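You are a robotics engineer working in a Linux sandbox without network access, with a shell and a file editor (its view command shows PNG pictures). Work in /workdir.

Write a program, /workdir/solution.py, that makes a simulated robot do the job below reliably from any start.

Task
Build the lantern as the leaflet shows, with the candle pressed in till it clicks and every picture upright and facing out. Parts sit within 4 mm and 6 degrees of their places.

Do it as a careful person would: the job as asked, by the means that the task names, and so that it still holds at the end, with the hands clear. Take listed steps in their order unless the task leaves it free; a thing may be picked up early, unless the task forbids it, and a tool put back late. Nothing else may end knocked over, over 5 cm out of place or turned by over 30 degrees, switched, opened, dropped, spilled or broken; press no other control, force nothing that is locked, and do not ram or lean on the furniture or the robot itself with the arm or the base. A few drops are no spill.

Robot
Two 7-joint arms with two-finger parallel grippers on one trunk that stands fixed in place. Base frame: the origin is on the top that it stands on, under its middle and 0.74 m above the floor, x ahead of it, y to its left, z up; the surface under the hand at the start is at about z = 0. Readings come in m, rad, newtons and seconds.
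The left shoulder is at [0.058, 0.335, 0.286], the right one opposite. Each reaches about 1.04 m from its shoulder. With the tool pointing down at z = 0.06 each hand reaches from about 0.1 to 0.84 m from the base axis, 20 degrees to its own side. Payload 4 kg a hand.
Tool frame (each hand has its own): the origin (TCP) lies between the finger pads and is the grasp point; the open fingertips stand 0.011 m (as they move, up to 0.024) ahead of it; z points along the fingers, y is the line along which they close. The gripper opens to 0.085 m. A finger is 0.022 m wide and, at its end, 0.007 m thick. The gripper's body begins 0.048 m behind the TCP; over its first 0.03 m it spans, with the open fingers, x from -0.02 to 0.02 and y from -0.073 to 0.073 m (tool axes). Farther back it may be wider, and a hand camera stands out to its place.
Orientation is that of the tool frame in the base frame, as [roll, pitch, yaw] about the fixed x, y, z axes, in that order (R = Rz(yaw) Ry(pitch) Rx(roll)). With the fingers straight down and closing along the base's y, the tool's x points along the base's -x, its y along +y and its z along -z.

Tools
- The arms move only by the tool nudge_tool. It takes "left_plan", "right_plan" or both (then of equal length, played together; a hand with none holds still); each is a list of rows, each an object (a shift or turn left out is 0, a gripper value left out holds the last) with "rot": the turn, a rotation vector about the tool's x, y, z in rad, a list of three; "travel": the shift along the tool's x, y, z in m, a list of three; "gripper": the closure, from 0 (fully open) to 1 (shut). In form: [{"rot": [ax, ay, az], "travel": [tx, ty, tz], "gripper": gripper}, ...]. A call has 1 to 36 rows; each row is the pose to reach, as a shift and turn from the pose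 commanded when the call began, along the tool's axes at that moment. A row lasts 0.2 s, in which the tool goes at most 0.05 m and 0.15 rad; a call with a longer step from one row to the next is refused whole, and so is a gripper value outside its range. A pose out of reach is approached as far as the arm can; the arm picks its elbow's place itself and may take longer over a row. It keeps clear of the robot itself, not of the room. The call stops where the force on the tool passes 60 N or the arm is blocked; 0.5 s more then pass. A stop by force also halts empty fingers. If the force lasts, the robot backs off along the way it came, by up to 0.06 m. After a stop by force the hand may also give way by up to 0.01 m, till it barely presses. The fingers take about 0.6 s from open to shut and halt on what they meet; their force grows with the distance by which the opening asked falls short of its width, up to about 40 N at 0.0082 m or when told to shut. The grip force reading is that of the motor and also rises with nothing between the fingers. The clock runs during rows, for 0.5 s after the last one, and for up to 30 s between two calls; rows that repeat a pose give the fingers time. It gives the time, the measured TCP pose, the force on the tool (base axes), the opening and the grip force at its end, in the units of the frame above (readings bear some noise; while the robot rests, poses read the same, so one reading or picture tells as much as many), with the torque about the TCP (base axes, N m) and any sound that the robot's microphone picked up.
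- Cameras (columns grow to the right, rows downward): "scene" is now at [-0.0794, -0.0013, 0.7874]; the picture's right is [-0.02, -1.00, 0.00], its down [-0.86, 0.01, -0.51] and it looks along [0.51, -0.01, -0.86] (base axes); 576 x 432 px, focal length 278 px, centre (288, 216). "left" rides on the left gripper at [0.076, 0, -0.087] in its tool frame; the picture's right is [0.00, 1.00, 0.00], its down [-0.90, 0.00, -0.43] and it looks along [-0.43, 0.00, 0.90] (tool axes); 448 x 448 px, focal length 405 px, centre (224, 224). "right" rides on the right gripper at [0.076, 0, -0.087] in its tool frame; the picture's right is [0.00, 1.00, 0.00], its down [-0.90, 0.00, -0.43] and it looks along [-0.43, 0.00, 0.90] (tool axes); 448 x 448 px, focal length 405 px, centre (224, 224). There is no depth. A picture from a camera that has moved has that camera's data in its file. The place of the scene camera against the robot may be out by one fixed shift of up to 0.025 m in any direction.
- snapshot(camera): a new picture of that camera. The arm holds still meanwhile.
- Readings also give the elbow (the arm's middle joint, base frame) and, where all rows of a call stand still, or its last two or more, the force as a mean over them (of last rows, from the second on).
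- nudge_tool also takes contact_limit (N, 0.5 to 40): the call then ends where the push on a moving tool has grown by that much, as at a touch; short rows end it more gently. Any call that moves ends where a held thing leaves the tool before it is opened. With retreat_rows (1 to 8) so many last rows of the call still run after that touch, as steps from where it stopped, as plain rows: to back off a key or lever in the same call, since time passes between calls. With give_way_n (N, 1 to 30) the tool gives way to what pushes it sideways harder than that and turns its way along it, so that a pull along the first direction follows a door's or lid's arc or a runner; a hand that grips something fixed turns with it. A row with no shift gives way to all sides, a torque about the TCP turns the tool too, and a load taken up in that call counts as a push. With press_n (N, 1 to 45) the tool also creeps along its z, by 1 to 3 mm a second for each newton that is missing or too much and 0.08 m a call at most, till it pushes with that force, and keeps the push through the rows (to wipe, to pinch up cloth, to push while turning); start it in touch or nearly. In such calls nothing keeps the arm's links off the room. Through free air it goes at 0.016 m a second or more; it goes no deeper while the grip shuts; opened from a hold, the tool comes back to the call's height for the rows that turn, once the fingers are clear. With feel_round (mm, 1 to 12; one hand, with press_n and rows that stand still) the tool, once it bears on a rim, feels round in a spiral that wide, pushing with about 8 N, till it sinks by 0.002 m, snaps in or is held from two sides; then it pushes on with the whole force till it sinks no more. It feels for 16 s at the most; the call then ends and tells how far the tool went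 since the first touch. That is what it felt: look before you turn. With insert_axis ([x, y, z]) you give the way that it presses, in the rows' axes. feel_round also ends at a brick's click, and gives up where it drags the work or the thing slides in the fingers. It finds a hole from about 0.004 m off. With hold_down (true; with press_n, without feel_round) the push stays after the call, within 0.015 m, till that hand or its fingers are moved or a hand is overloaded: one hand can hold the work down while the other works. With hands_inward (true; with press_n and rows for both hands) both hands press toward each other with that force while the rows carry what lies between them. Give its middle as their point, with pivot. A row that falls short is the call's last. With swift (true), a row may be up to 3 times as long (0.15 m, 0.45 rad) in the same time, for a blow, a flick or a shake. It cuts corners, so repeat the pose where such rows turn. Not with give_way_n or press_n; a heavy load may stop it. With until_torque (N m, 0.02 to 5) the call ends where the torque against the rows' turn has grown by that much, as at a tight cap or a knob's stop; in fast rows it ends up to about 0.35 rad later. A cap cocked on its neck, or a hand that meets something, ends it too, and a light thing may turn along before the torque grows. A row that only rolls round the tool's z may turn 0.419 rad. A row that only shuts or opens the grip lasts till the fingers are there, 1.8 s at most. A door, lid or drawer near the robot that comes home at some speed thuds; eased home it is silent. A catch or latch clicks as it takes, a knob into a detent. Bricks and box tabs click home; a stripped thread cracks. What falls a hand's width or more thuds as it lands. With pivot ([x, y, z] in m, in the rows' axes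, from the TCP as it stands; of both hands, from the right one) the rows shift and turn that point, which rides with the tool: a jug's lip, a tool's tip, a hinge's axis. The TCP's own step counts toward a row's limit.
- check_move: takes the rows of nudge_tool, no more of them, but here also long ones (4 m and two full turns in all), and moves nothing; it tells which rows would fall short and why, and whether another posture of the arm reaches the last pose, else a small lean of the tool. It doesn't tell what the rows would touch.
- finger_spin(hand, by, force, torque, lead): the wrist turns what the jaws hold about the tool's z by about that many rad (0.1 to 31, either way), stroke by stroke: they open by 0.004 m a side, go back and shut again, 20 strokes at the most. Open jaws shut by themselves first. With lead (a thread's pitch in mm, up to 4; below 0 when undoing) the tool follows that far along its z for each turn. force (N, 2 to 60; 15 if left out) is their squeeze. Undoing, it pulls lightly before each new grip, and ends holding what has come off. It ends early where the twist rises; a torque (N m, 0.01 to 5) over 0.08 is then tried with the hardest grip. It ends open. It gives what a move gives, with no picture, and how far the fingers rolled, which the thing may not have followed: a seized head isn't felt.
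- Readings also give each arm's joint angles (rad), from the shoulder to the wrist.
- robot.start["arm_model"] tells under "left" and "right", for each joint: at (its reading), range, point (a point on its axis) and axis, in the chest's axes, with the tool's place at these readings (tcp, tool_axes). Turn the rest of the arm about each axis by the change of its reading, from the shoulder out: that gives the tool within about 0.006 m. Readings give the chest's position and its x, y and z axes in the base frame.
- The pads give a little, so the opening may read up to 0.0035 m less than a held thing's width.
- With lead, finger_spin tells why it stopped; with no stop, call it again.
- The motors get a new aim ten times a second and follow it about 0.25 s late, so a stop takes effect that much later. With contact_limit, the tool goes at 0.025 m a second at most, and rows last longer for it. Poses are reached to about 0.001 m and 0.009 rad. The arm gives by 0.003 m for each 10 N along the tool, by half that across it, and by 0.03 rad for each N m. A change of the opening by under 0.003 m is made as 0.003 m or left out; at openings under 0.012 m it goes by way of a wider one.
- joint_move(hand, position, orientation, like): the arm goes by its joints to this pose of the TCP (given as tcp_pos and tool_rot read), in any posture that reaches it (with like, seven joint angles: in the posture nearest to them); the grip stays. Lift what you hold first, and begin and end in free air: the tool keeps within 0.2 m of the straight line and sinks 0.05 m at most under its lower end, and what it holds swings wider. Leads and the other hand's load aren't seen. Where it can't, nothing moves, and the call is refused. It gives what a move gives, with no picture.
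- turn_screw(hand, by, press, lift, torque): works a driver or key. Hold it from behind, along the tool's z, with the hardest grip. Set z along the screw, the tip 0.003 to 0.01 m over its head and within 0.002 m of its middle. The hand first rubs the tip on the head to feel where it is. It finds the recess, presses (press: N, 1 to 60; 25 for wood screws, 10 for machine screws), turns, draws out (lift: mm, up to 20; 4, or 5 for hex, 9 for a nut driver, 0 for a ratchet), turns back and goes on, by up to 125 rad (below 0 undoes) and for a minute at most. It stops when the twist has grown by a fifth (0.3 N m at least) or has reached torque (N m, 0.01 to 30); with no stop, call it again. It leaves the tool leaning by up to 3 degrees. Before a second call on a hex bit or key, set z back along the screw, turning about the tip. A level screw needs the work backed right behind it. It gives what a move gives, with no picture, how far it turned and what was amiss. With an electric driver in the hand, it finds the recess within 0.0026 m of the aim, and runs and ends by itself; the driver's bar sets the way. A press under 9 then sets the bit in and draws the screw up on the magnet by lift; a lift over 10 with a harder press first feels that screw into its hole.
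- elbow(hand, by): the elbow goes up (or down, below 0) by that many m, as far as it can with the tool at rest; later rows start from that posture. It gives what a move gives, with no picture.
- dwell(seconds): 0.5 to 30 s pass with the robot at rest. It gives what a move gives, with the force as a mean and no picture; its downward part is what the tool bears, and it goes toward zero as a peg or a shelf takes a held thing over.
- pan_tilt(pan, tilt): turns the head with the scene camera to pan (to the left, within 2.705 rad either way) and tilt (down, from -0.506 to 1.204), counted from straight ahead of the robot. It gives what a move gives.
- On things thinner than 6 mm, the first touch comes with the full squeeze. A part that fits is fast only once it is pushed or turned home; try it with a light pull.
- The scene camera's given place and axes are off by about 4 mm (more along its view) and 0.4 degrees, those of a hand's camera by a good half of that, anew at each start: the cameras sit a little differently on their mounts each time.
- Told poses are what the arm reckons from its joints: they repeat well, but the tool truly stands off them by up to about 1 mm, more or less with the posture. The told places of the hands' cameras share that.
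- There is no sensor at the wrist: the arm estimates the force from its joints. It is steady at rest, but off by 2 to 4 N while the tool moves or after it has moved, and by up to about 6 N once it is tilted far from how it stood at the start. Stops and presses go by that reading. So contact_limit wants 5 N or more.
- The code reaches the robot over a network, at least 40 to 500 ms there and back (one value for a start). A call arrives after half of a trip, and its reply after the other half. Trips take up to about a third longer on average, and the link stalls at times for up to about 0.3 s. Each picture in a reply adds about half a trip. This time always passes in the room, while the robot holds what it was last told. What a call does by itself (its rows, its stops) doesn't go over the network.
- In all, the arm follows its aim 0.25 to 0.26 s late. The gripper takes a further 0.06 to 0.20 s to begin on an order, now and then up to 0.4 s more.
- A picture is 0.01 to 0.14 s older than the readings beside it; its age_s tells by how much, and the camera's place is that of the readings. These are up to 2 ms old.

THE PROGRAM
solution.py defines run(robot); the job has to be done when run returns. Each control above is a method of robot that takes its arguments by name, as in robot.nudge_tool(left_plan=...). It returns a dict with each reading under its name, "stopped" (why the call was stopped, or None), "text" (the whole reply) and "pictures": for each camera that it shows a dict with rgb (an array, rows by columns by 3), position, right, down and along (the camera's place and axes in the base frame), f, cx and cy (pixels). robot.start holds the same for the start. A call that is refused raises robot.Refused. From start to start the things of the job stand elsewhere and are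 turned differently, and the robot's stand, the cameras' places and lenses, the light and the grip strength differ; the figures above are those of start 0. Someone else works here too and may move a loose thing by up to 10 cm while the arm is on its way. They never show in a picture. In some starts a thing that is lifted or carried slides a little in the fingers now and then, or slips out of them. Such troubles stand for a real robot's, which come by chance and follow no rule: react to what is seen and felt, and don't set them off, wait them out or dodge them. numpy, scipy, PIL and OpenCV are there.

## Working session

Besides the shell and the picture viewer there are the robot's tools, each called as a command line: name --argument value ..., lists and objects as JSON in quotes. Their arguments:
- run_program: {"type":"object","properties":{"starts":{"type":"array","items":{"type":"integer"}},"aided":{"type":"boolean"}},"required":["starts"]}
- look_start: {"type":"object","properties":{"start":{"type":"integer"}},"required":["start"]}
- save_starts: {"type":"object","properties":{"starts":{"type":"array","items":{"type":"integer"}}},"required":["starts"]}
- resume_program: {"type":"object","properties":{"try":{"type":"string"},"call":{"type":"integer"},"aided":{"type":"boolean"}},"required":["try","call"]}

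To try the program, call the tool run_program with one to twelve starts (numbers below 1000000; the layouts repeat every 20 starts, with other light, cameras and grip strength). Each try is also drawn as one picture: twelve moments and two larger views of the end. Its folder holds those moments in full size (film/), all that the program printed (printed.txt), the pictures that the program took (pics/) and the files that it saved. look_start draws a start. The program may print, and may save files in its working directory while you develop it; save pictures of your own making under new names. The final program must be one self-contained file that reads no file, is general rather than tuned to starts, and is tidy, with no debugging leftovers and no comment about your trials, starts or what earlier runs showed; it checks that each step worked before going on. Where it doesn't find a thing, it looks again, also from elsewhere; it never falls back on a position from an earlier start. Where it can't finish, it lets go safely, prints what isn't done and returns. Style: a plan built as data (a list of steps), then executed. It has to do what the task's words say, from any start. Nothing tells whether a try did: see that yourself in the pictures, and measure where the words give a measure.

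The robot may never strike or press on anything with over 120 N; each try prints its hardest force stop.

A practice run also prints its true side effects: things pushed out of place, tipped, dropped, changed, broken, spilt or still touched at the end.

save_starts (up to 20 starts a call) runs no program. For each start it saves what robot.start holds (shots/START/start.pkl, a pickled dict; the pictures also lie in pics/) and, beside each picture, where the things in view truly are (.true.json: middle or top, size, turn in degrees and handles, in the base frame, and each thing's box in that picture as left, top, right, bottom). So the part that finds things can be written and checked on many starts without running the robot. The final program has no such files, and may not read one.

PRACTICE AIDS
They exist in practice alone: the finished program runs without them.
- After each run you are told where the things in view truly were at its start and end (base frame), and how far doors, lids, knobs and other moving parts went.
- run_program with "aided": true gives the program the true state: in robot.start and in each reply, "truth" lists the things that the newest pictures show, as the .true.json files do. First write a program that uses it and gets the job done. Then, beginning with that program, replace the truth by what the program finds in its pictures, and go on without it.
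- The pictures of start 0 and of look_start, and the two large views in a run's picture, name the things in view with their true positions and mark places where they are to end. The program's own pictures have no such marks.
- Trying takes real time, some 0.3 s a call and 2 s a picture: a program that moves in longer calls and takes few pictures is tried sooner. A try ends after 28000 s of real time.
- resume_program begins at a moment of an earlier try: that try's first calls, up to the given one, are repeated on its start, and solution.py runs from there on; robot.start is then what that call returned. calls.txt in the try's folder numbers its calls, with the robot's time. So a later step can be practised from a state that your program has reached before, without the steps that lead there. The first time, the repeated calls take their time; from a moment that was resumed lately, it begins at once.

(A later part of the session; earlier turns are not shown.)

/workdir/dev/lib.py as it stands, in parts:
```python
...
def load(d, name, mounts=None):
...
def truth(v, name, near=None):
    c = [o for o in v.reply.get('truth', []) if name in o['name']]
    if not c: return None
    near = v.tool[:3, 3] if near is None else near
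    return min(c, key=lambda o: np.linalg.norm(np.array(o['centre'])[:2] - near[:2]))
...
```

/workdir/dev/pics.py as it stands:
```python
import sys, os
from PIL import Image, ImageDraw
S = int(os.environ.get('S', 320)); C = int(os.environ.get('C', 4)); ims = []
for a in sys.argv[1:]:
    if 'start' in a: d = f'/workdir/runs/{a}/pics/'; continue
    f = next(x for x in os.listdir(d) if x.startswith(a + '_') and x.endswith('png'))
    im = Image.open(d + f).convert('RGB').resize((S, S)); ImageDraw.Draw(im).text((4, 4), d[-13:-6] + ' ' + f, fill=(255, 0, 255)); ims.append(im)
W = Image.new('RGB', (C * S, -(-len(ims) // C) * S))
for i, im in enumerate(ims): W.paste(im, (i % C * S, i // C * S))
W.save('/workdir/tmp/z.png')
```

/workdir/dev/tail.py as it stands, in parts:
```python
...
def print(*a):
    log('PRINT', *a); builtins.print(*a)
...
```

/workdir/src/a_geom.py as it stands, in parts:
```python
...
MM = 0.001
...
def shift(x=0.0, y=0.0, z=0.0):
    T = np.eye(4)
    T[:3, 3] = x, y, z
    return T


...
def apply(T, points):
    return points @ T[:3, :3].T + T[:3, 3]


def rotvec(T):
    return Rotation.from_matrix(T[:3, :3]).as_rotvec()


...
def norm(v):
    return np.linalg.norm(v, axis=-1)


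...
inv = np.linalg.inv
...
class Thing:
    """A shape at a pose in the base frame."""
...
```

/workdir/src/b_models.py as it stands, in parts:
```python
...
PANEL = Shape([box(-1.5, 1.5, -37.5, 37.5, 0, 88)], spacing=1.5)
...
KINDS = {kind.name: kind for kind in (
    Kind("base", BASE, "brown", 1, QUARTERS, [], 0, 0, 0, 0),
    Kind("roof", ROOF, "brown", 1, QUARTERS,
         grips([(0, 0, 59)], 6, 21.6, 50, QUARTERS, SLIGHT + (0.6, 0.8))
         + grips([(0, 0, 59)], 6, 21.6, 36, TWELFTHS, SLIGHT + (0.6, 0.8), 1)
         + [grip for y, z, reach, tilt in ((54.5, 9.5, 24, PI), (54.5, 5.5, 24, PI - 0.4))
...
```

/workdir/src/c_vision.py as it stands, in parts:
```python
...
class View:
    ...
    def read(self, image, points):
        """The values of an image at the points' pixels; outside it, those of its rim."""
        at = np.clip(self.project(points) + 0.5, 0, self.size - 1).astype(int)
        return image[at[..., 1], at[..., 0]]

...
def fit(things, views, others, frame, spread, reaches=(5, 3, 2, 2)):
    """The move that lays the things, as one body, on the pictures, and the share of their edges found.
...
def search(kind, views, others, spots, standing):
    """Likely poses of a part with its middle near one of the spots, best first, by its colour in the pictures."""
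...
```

View /workdir/tmp/z.png

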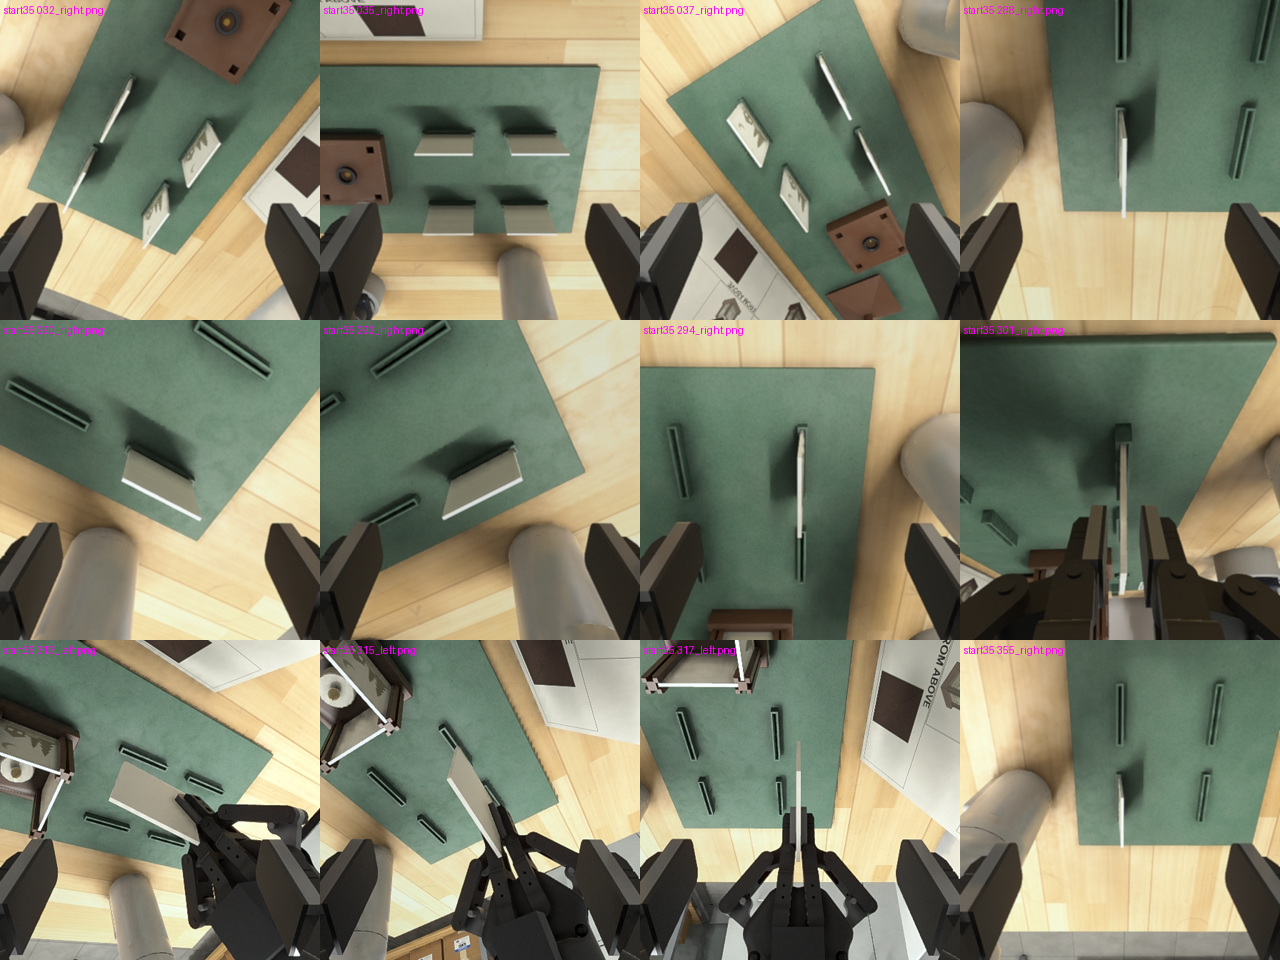

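```bash
cd /workdir; ls runs/023_start37/pics | grep png | sed 's/.png//; s/_left/l/; s/_right/r/' | tr '\n' ' '
```

```text
000l 000r 000_scene 005_scene 009r 013r 019r 021r 024r 026r 032r 035r 037r 042l 045l 047l 050l 055l 057l 060l 066l 073l 075l 077l 085l 092l 099l 101l 103l 111l 118l 125l 128l 130l 138l 145l 152l 154l 156l 164l 170l 177l 179l 181l 189l 196r 203r 206r 208r 212r 217r 224l 226l 228l 230l 234l 236l 238l 240l 244l 246l 248l 252l 254l 256l 262l 268l 270l 272l 275l 280l 288r 294r 296r 298r 302r 307r 313r 319r 321r 324r 327r 332r 340l 346l 348l 350l 353l 359l 364l 366l 368l 370l 373l 375l 377l 380l 383l 385l 387l 391l 393l 395l 402l 408l 410l 412l 415l 420l 426l 432l 435l 437l 444l 
```

```bash
cd /workdir; python dev/pics.py 023_start37 196 203 208 212 217 224 226 228 230 234 244 252 254 262 272 280
```

```text
(no output)
```

View /workdir/tmp/z.png

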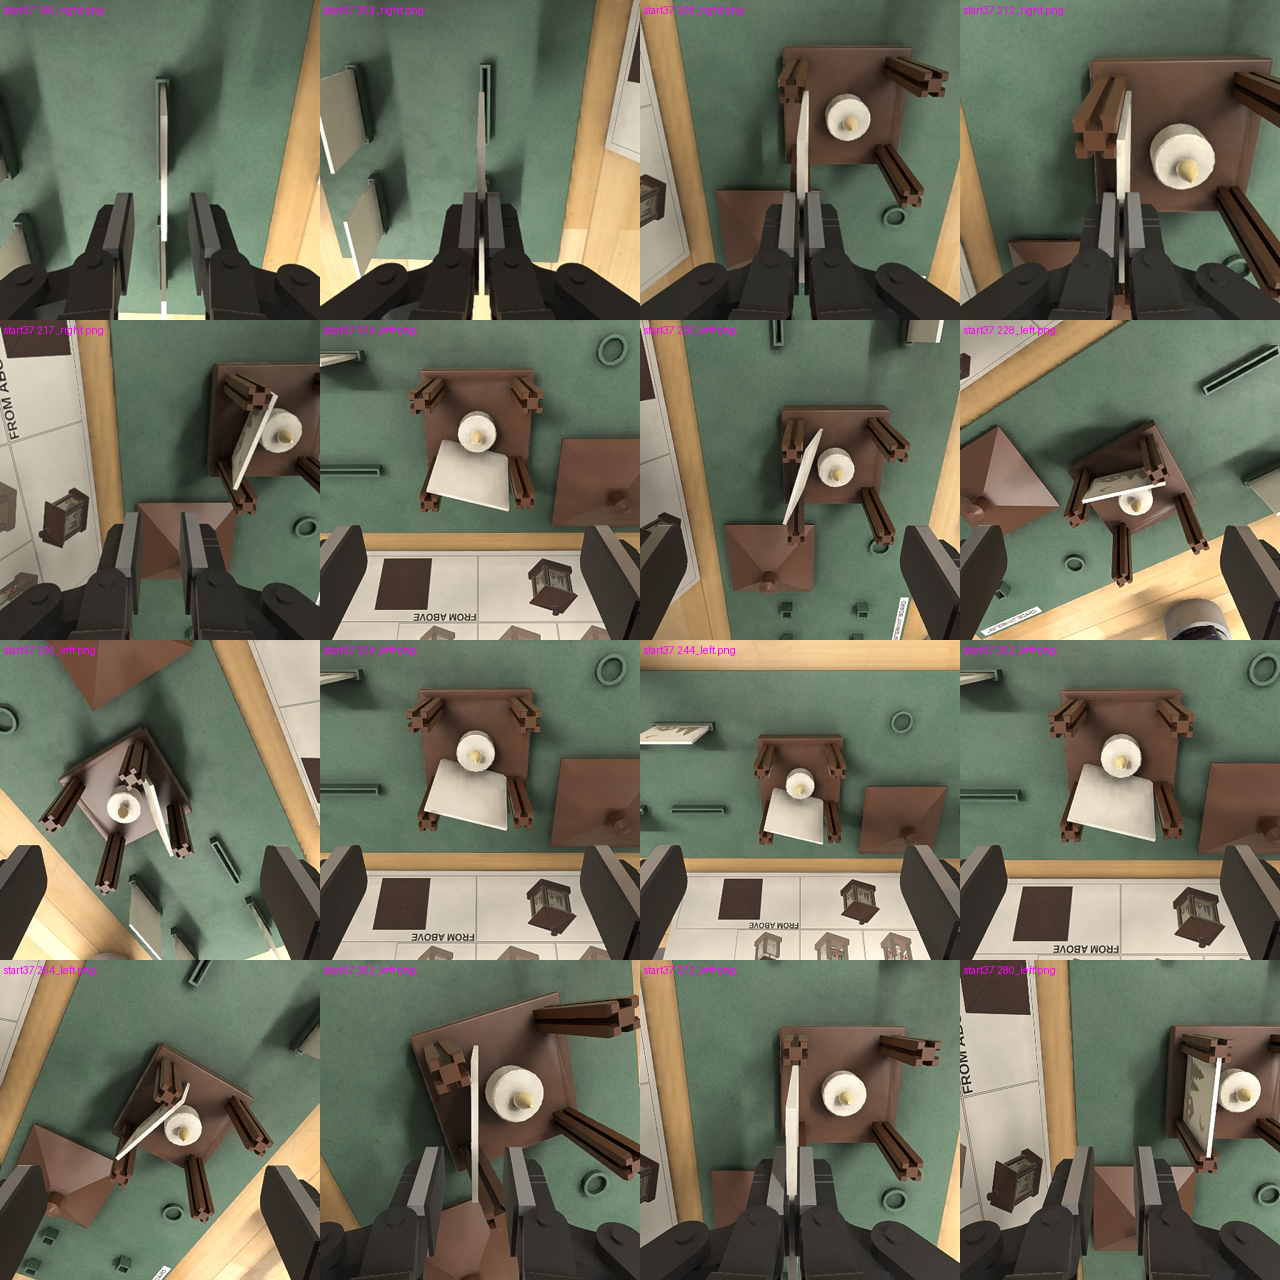

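```bash
cd /workdir; S=448 C=4 python dev/pics.py 023_start37 203 206 208 212 288 294 296 298 340 346 348 350; for n in 196 203 206 208 212; do cat runs/023_start37/pics/${n}_right.json; echo; done; cat runs/023_start37/pics/272_left.json; sed -n 160,190p runs/023_start37/calls.txt | tr '\n' ';'
```

```text
{"position": [0.3508, -0.1252, 0.2283], "right": [0.9995, -0.0021, -0.0318], "down": [0.0117, -0.9046, 0.4261], "along": [-0.0297, -0.4262, -0.9042], "f": 405.4, "cx": 224.0, "cy": 224.0, "age_s": 0.099}
{"position": [0.3502, -0.1247, 0.3093], "right": [0.9995, -0.002, -0.0322], "down": [0.012, -0.9045, 0.4262], "along": [-0.0299, -0.4264, -0.9041], "f": 405.4, "cx": 224.0, "cy": 224.0, "age_s": 0.094}
{"position": [0.3278, -0.1153, 0.3091], "right": [-1.0, -0.006, 0.0054], "down": [-0.0032, 0.903, 0.4296], "along": [-0.0074, 0.4296, -0.903], "f": 405.4, "cx": 224.0, "cy": 224.0, "age_s": 0.102}
{"position": [0.3262, -0.1163, 0.3086], "right": [-1.0, -0.0047, -0.0005], "down": [-0.0045, 0.903, 0.4298], "along": [-0.0016, 0.4298, -0.903], "f": 405.4, "cx": 224.0, "cy": 224.0, "age_s": 0.102}
{"position": [0.3249, -0.1164, 0.2256], "right": [-1.0, 0.0042, 0.0106], "down": [0.0083, 0.906, 0.4231], "along": [-0.0079, 0.4232, -0.906], "f": 405.4, "cx": 224.0, "cy": 224.0, "age_s": 0.1}
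{"position": [0.3281, -0.1032, 0.3188], "right": [-1.0, -0.0056, 0.0039], "down": [-0.0041, 0.9478, 0.3189], "along": [-0.0054, 0.3189, -0.9478], "f": 405.4, "cx": 224.0, "cy": 224.0, "age_s": 0.109}160 341.6 s nudge_tool;161 341.8 s snapshot;162 344.1 s nudge_tool;163 347.4 s joint_move;164 351.7 s joint_move;165 353.2 s nudge_tool;166 354.4 s nudge_tool;167 355.5 s nudge_tool;168 355.6 s snapshot;169 356.9 s nudge_tool;170 359.2 s nudge_tool;171 360.4 s nudge_tool;172 361.7 s nudge_tool;173 363.9 s nudge_tool;174 364.0 s snapshot;175 368.4 s nudge_tool;176 370.5 s nudge_tool;177 370.6 s snapshot;178 371.9 s nudge_tool;179 372.1 s snapshot;180 373.3 s nudge_tool;181 378.6 s nudge_tool;182 378.8 s snapshot;183 380.0 s nudge_tool;184 381.4 s nudge_tool;185 382.7 s nudge_tool;186 384.1 s nudge_tool;187 384.3 s snapshot;188 387.0 s nudge_tool;189 400.9 s joint_move;190 404.2 s joint_move;
```

View /workdir/tmp/z.png

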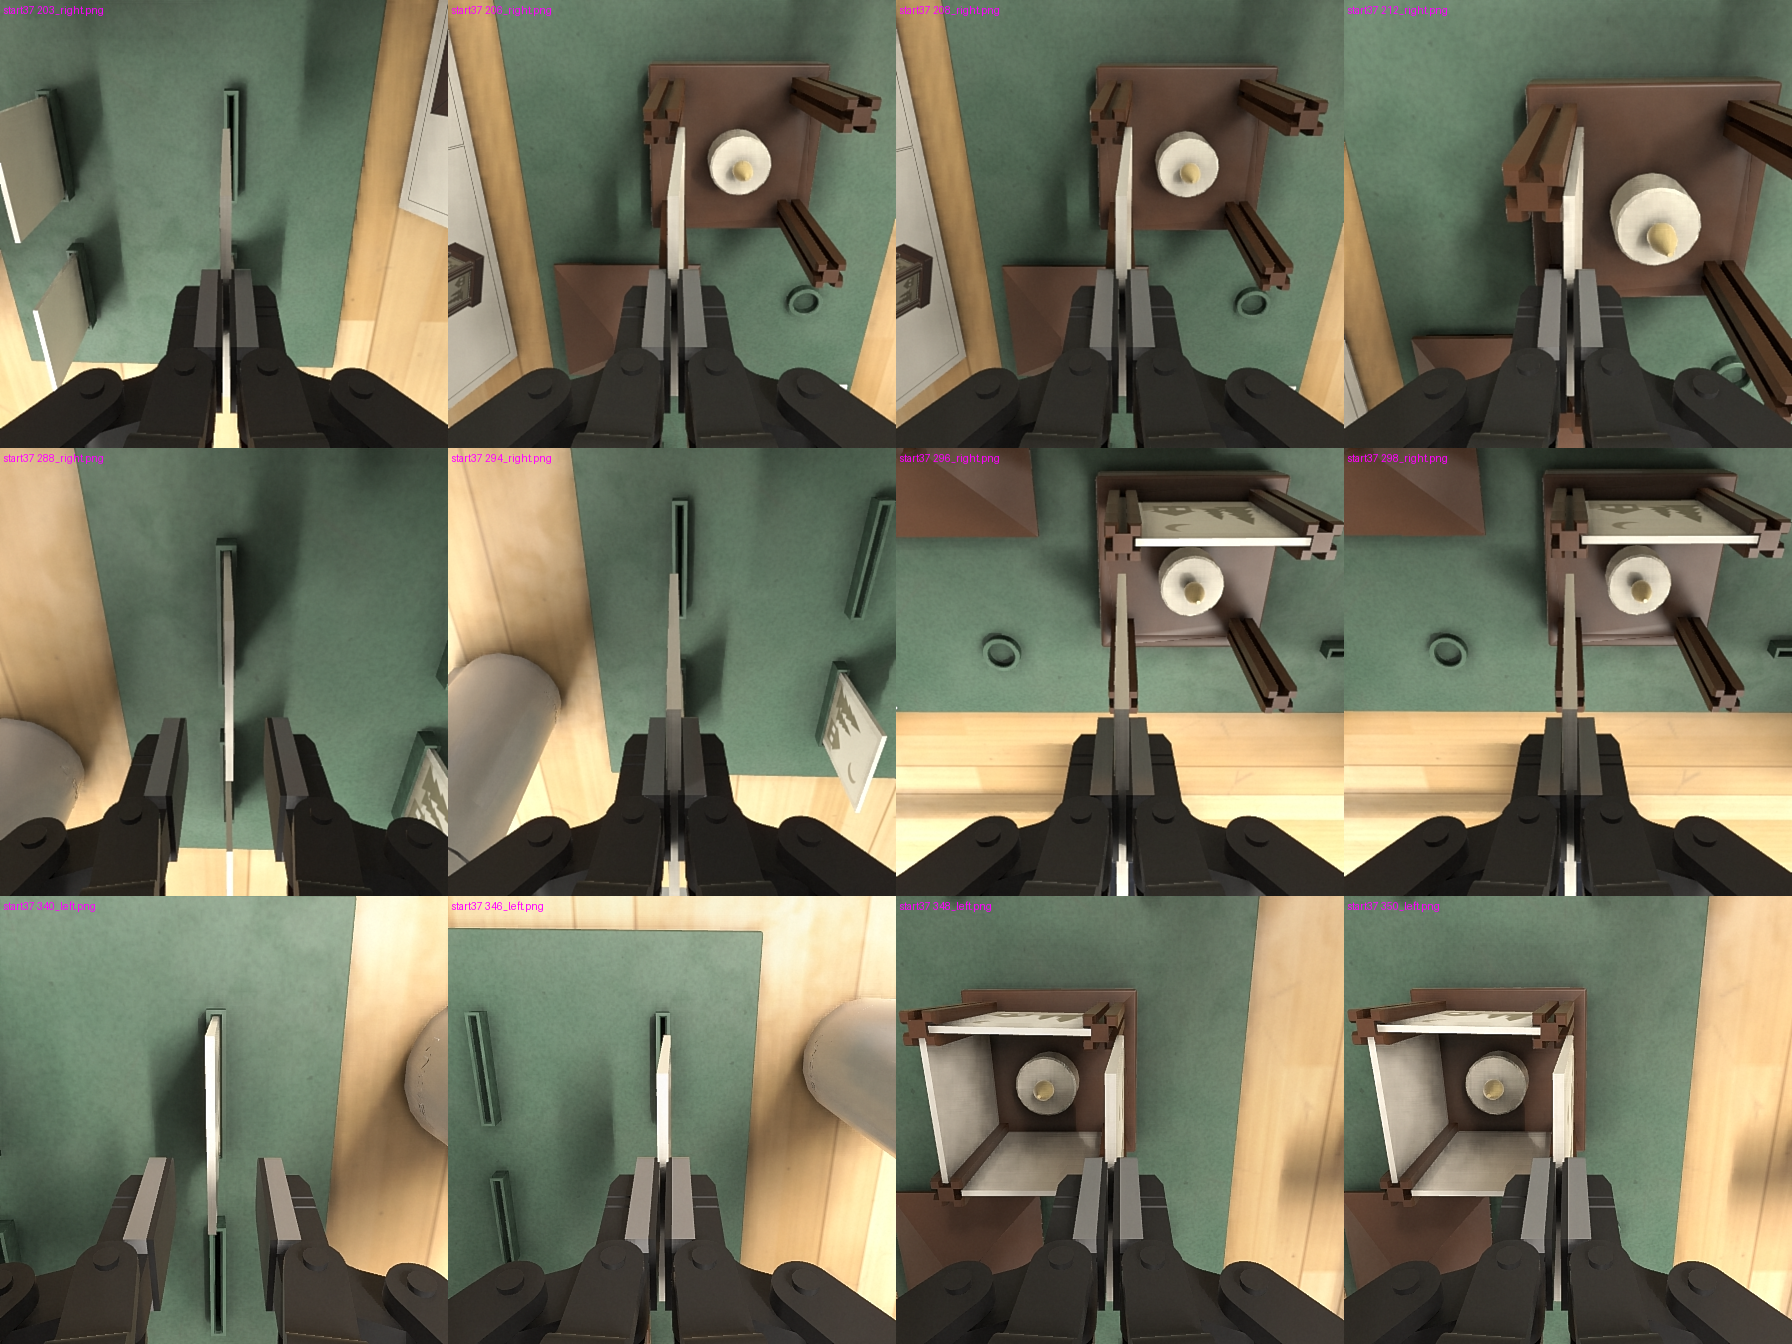

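```bash
cd /workdir; cat > tmp/zoom.py <<'EOF'
import sys, os
from PIL import Image, ImageDraw
ims = []
for a in sys.argv[1:]:
    if 'start' in a: d = f'/workdir/runs/{a}/pics/'; continue
    f = next(x for x in os.listdir(d) if x.startswith(a + '_') and x.endswith('png'))
    im = Image.open(d + f).convert('RGB').crop((189, 110, 259, 448)).resize((175, 845), Image.LANCZOS); ImageDraw.Draw(im).text((4, 4), f, fill=(255, 0, 255)); ims.append(im)
W = Image.new('RGB', (len(ims) * 177, 845))
for i, im in enumerate(ims): W.paste(im, (i * 177, 0))
W.save('/workdir/tmp/z.png')
EOF
python tmp/zoom.py 023_start37 203 206 212 294 296 346 348 353; for n in 340 346 348 350 353; do cat runs/023_start37/pics/${n}_left.json; echo; done
```

```text
{"position": [0.2218, -0.3812, 0.2362], "right": [-0.9994, 0.0011, 0.0357], "down": [0.0126, 0.9472, 0.3204], "along": [-0.0335, 0.3207, -0.9467], "f": 405.4, "cx": 224.0, "cy": 224.0, "age_s": 0.103}
{"position": [0.2238, -0.3877, 0.319], "right": [-0.9992, -0.0043, 0.0415], "down": [0.0091, 0.9478, 0.3185], "along": [-0.0406, 0.3187, -0.947], "f": 405.4, "cx": 224.0, "cy": 224.0, "age_s": 0.108}
{"position": [0.2427, -0.1036, 0.3194], "right": [-1.0, 0.0021, 0.0054], "down": [0.0037, 0.9483, 0.3173], "along": [-0.0045, 0.3174, -0.9483], "f": 405.4, "cx": 224.0, "cy": 224.0, "age_s": 0.096}
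{"position": [0.2441, -0.1026, 0.3188], "right": [-1.0, 0.0013, 0.0063], "down": [0.0032, 0.9485, 0.317], "along": [-0.0055, 0.317, -0.9484], "f": 405.4, "cx": 224.0, "cy": 224.0, "age_s": 0.106}
{"position": [0.2406, -0.1035, 0.2361], "right": [-0.9998, 0.0193, 0.004], "down": [0.0196, 0.9507, 0.3095], "along": [0.0022, 0.3095, -0.9509], "f": 405.4, "cx": 224.0, "cy": 224.0, "age_s": 0.101}
```

View /workdir/tmp/z.png

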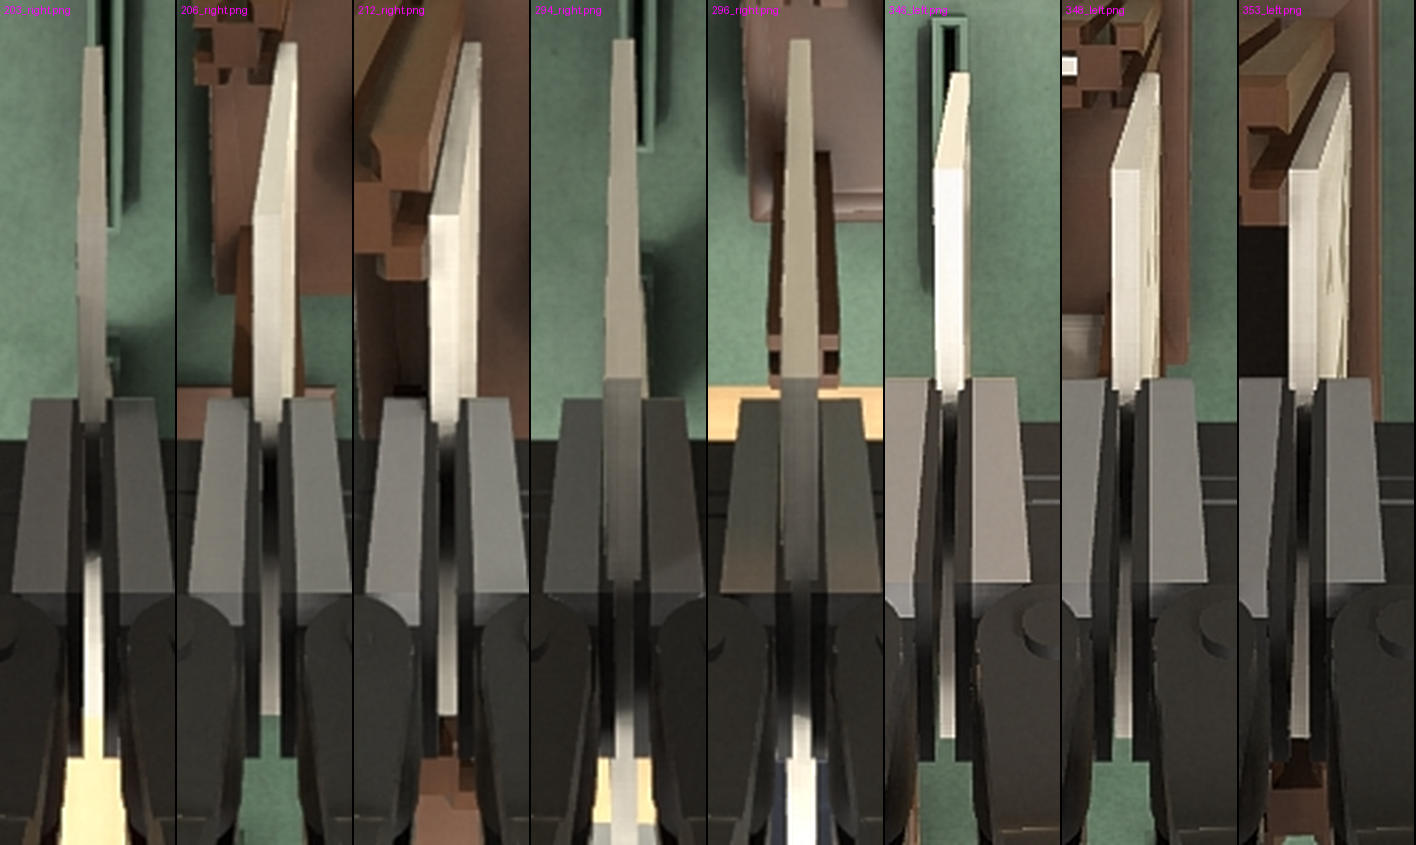

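```bash
cd /workdir; cat dev/lib.py; cat > tmp/slides.py <<'EOF'
import glob, pickle, re
exec(open('/workdir/dev/plan.py').read().split("if __name__")[0])
names = dict(panel='panel', post='post', roof='roof', candle='candle')
for d in sorted(glob.glob('/workdir/runs/01[0-9]_start*')):
    out = []
    for f in sorted(glob.glob(d + '/v_*.pkl')):
        r = pickle.load(open(f, 'rb'))
        if r.get('why') not in ('take_aim', 'carry') or not r.get('truth') or 'things' not in r: continue
        tool = r['tool']
        k, T = min(((k, T) for k, T in r['things'] if k in names), key=lambda e: norm(apply(e[1], KINDS[e[0]].shape.middle) - tool[:3, 3]))
        c = [o for o in r['truth'] if k in o['name']]
        if not c: continue
        o = min(c, key=lambda o: norm(np.array(o['centre']) - tool[:3, 3]))
        dz = (o['centre'][2] - apply(T, KINDS[k].shape.middle)[2]) * 1000
        if abs(dz) > 3.5 and abs(dz) < 60: out.append(f"{f[-7:-4]}{k[:3]}{dz:.0f}")
    print(d[14:], ' '.join(out))
EOF
python tmp/slides.py
```

```text
import glob, pickle, sys, os
for f in sorted(glob.glob('/workdir/src/[a-c]_*.py')): exec(compile(open(f).read(), f, 'exec'))
from PIL import Image, ImageDraw
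np.set_printoptions(precision=3, suppress=True, linewidth=200)
RUNS = sorted([d for d in glob.glob('/workdir/runs/00[67]_*') if os.path.exists(d + '/v_9roof_done.pkl')], key=lambda d: int(d.split('start')[1]))
HELD = dict(candle=(0.0375, .2, .35), post=(0.016, .6, .6), panel=(0.003, .7, .8), roof=(0.0216, .4, .4))
import functools
@functools.lru_cache(None)
def told_mount(d, cam):
    r = pickle.load(open(f"/workdir/shots/{d.split('start')[1]}/start.pkl", 'rb'))
    T = np.eye(4); T[:3, :3] = Rotation.from_euler('xyz', r[cam + '_tool_rot']).as_matrix(); T[:3, 3] = r[cam + '_tcp_pos']
    return inv(T) @ View(r['pictures'][cam]).told
from types import SimpleNamespace as NS
def load(d, name, mounts=None):
    r = pickle.load(open(f'{d}/v_{name}.pkl', 'rb'))
    (cam, pic), = r['pictures'].items()
    m = (mounts or {}).get(cam, r.get('mount', np.eye(4)))
    if cam == 'scene': v = View(pic)
    elif 'tool' in r: v = View(pic, NS(mount=m, tool=r['tool'], opening=r['opening']))
    else:
        T = View(pic).told @ inv(told_mount(d, cam))
        kind = next((k for k in HELD if k in name), None); ph = name.split('_')[-1]
        w = 0.085 if kind is None else HELD[kind][0] if ph in ('shut', 'lift', 'over', 'hover') else 0.085 * (1 - HELD[kind][2 if ph == 'done' else 1])
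        v = View(pic, NS(mount=m, tool=T, opening=w))
    v.reply = r; v.cam = cam; v.raw = pic['rgb']
    if v.arm: v.tool = v.arm.tool
    return v
def truth(v, name, near=None):
    c = [o for o in v.reply.get('truth', []) if name in o['name']]
    if not c: return None
    near = v.tool[:3, 3] if near is None else near
    return min(c, key=lambda o: np.linalg.norm(np.array(o['centre'])[:2] - near[:2]))
def draw(v, things, crop=None, S=448, label='', cols=((0, 255, 255), (255, 0, 255), (255, 255, 0))):
    x, y, s = crop or (224, 224, 448)
    im = Image.fromarray(v.raw).crop((x - s // 2, y - s // 2, x + s // 2, y + s // 2)).resize((S, S), Image.BICUBIC)
    d = ImageDraw.Draw(im); k = S / s
    f = lambda p: (p + 0.5 - [x - s // 2, y - s // 2]) * k
    for i, t in enumerate(things):
        pts, _ = v.samples([t], [o for o in things if o is not t])
        for p in f(v.project(pts)): d.point(list(p), fill=cols[i % len(cols)])
    d.text((3, 3), label, fill=(255, 255, 0))
    return im
def sheet(ims, cols=3, name='z'):
    S = ims[0].width
    W = Image.new('RGB', (S * cols, ims[0].height * ((len(ims) + cols - 1) // cols)))
    for k, im in enumerate(ims): W.paste(im, (k % cols * S, k // cols * ims[0].height))
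    W.save(f'/workdir/tmp/{name}.png')
010_start5 
011_start5 
012_start5 
013_start5 
014_start5 
015_start0 
015_start11 
015_start14 
015_start19 
015_start5 
015_start6 043pan-20 044pan-20 045pan-19
016_start1 
016_start2 
016_start3 
016_start5 
017_start21 
017_start22 
017_start23 
017_start24 
017_start25 
017_start26 
018_start21 
018_start22 
018_start23 051pan-20 052pan-20 053pan-20 068pan-6 069pan-6
018_start26 
019_start27 
019_start28 091pan-6
019_start29 
019_start30 083pan-6 084pan-6
019_start31 
019_start32 
```

```bash
cd /workdir; cat > tmp/pg.py <<'EOF'
exec(open('/workdir/dev/lib.py').read())
from multiprocessing import Pool
def job(f):
    d, n = f[:-10], f[-7:-4]
    r = pickle.load(open(f, 'rb'))
    if r.get('why') not in ('take_aim', 'carry') or not r.get('truth') or 'things' not in r or r['opening'] > 0.005: return None
    v = load(d, n); tool = r['tool']
    T = min((T for k, T in r['things'] if k == 'panel'), key=lambda T: norm(apply(T, PANEL.middle) - tool[:3, 3]))
    o = truth(v, 'panel')
    if o is None: return None
    others = [Thing(KINDS[k].shape, P) for k, P in r['things'] if k in KINDS and P is not T]
    res = []
    for slide in np.array([0, 5, 10, 15, 20, 25]) * MM:
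        g = Thing(PANEL, shift(z=-slide) @ T)
        move, share = fit([g], [v], others, tool, [0.0002, 0.0003, 0.001, 0.02, 0.002, 0.003], (5, 3, 2))
        res.append((share, move @ g.pose))
    s, P = max(res, key=lambda e: e[0])
    D = inv(tool) @ P @ inv(T) @ tool
    foot = (inv(tool) @ P - inv(tool) @ T)[:3, 3]
    return f"{d[14:]} {n} true {(o['centre'][2] - apply(T, PANEL.middle)[2]) * 1000:5.1f} shares {np.round([e[0] for e in res], 2)} foot {np.round(foot * 1000, 1)} rot {np.round(rotvec(D), 3)}"
fs = [f for d in sorted(glob.glob('/workdir/runs/01[589]_start*')) for f in sorted(glob.glob(d + '/v_*.pkl'))]
with Pool(4) as p: out = [x for x in p.map(job, fs) if x]
open('/workdir/tmp/pg.txt', 'w').write('\n'.join(out)); print(len(out))
print('\n'.join(out[::7])); print(); print('\n'.join(x for x in out if float(x.split('true')[1].split()[0]) < -3))
EOF
nproc; python tmp/pg.py
```

```text
2
164
015_start0 042 true  -1.0 shares [0.68 0.64 0.53 0.51 0.48 0.52] foot [ 0.1 -0.9 -1. ] rot [-0.001  0.    -0.   ]
015_start0 055 true  -0.4 shares [0.57 0.51 0.47 0.44 0.42 0.4 ] foot [ 0.2 -0.6  0.9] rot [ 0.001 -0.     0.001]
015_start14 045 true   0.1 shares [0.74 0.74 0.69 0.63 0.6  0.57] foot [ 0.  -0.2  3.9] rot [ 0.002 -0.    -0.002]
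015_start14 083 true  -0.1 shares [0.66 0.33 0.34 0.37 0.42 0.45] foot [ 0.  -1.3 -0.8] rot [ 0.003 -0.    -0.001]
015_start19 043 true   0.2 shares [0.61 0.52 0.47 0.43 0.43 0.42] foot [ 0.1 -0.3 -0.6] rot [-0.001  0.     0.001]
015_start19 056 true  -0.1 shares [0.63 0.53 0.48 0.51 0.49 0.45] foot [-0.   0.5 -1.8] rot [-0.001  0.     0.002]
015_start5 068 true  -0.0 shares [0.62 0.58 0.49 0.46 0.25 0.3 ] foot [ 0.1 -0.7  0.5] rot [-0.002 -0.     0.002]
015_start5 081 true   0.4 shares [0.64 0.55 0.5  0.45 0.47 0.46] foot [ 0.1 -0.  -0.5] rot [ 0.     0.    -0.001]
015_start6 051 true   0.4 shares [0.64 0.56 0.52 0.53 0.49 0.41] foot [ 0.  -0.3 -1.2] rot [0.001 0.    0.001]
018_start22 047 true  -0.2 shares [0.63 0.61 0.54 0.48 0.42 0.21] foot [ 0.  -0.6 -0.5] rot [-0.002 -0.     0.002]
018_start22 060 true   0.0 shares [0.65 0.57 0.5  0.45 0.46 0.42] foot [ 0.1  1.2 -0.5] rot [-0.006  0.     0.003]
018_start23 053 true -19.7 shares [0.43 0.53 0.58 0.68 0.68 0.59] foot [-0.1  0.5 19.7] rot [-0.002  0.     0.   ]
018_start23 077 true  -0.4 shares [0.63 0.64 0.56 0.51 0.48 0.44] foot [0.1 0.1 4.1] rot [-0.     0.     0.004]
018_start26 082 true  -0.5 shares [0.6  0.5  0.43 0.4  0.41 0.4 ] foot [ 0.   0.3 -0.6] rot [ 0. -0. -0.]
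018_start26 113 true   0.5 shares [0.7  0.7  0.49 0.37 0.32 0.36] foot [-1.3 -0.1  2.9] rot [-0.002  0.     0.001]
019_start28 044 true   0.2 shares [0.65 0.57 0.53 0.51 0.47 0.43] foot [ 0.1  0.4 -0.6] rot [0.001 0.    0.001]
019_start28 086 true  -0.4 shares [0.69 0.59 0.53 0.45 0.42 0.42] foot [ 0.1 -0.7 -0.7] rot [ 0.004  0.    -0.001]
019_start29 050 true   0.1 shares [0.68 0.57 0.54 0.53 0.48 0.46] foot [ 0.  -0.8 -1.5] rot [ 0.001  0.    -0.002]
019_start29 102 true   0.2 shares [0.65 0.29 0.11 0.16 0.19 0.15] foot [ 0.1  0.5 -0.5] rot [ 0.001  0.    -0.001]
019_start30 076 true  -0.3 shares [0.63 0.57 0.51 0.51 0.52 0.39] foot [ 0.1 -0.1 -0.7] rot [-0.004  0.     0.003]
019_start31 043 true  -1.2 shares [0.68 0.67 0.56 0.51 0.53 0.54] foot [ 0.   0.4 -0.3] rot [0.002 0.    0.002]
019_start31 068 true  -0.4 shares [0.64 0.62 0.49 0.45 0.44 0.45] foot [ 0.   1.  -0.7] rot [-0.002 -0.     0.001]
019_start32 045 true   0.3 shares [0.67 0.56 0.51 0.51 0.5  0.47] foot [ 0.  -0.  -1.2] rot [-0.002  0.     0.003]
019_start32 069 true  -0.9 shares [0.69 0.69 0.63 0.61 0.58 0.53] foot [ 0.1  0.1 -0.1] rot [-0.002  0.     0.003]

015_start6 043 true -19.9 shares [0.49 0.49 0.53 0.58 0.64 0.63] foot [ 0.1 -0.1 20.1] rot [-0.002  0.     0.009]
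015_start6 044 true -19.6 shares [0.42 0.51 0.61 0.69 0.76 0.73] foot [ 0.2  0.3 20.9] rot [-0.002  0.001 -0.001]
015_start6 045 true -19.5 shares [0.49 0.55 0.65 0.73 0.8  0.77] foot [ 0.1  0.4 20.8] rot [-0.001  0.     0.001]
018_start23 051 true -20.0 shares [0.47 0.58 0.63 0.69 0.72 0.63] foot [ 0.1 -0.1 19.7] rot [-0.003  0.     0.002]
018_start23 052 true -19.8 shares [0.45 0.54 0.61 0.69 0.69 0.6 ] foot [ 0.   0.5 14.7] rot [-0.001  0.     0.   ]
018_start23 053 true -19.7 shares [0.43 0.53 0.58 0.68 0.68 0.59] foot [-0.1  0.5 19.7] rot [-0.002  0.     0.   ]
018_start23 068 true  -6.0 shares [0.68 0.68 0.63 0.58 0.56 0.47] foot [ 0.  -0.2  4. ] rot [0.003 0.    0.003]
018_start23 069 true  -6.1 shares [0.68 0.69 0.63 0.58 0.57 0.49] foot [ 0.1 -0.1  4.4] rot [0.    0.    0.003]
019_start28 091 true  -5.7 shares [0.62 0.69 0.66 0.62 0.57 0.51] foot [0.1 0.5 6.3] rot [ 0. -0. -0.]
019_start30 083 true  -6.2 shares [0.64 0.6  0.57 0.5  0.46 0.43] foot [ 0.2 -0.2  0.7] rot [-0.001  0.001  0.004]
019_start30 084 true  -6.3 shares [0.52 0.51 0.47 0.41 0.43 0.41] foot [ 0.1 -1.2  0.6] rot [0.004 0.    0.003]
```

```bash
cd /workdir; python - <<'EOF'
import re, numpy as np
R = []
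for l in open('tmp/pg.txt'):
    t = float(l.split('true')[1].split()[0]); f = np.array(re.search(r'foot \[(.*?)\]', l).group(1).split(), float)
    if t > -3:
        R.append(f)
        if (np.abs(f) > [1, 1.4, 5]).any(): print(l.strip())
R = np.array(R); print(R.std(0), np.abs(R).max(0), len(R))
EOF
```

```text
015_start0 048 true  -0.5 shares [0.63 0.7  0.66 0.6  0.55 0.5 ] foot [0.1 1.5 4.8] rot [-0.007  0.    -0.003]
018_start26 113 true   0.5 shares [0.7  0.7  0.49 0.37 0.32 0.36] foot [-1.3 -0.1  2.9] rot [-0.002  0.     0.001]
019_start27 051 true  -1.1 shares [0.5  0.57 0.34 0.27 0.35 0.34] foot [ 1.9 -0.5  3. ] rot [-0.004 -0.     0.001]
[0.2048454  0.59909225 1.24822057] [1.9 1.5 4.8] 153
```

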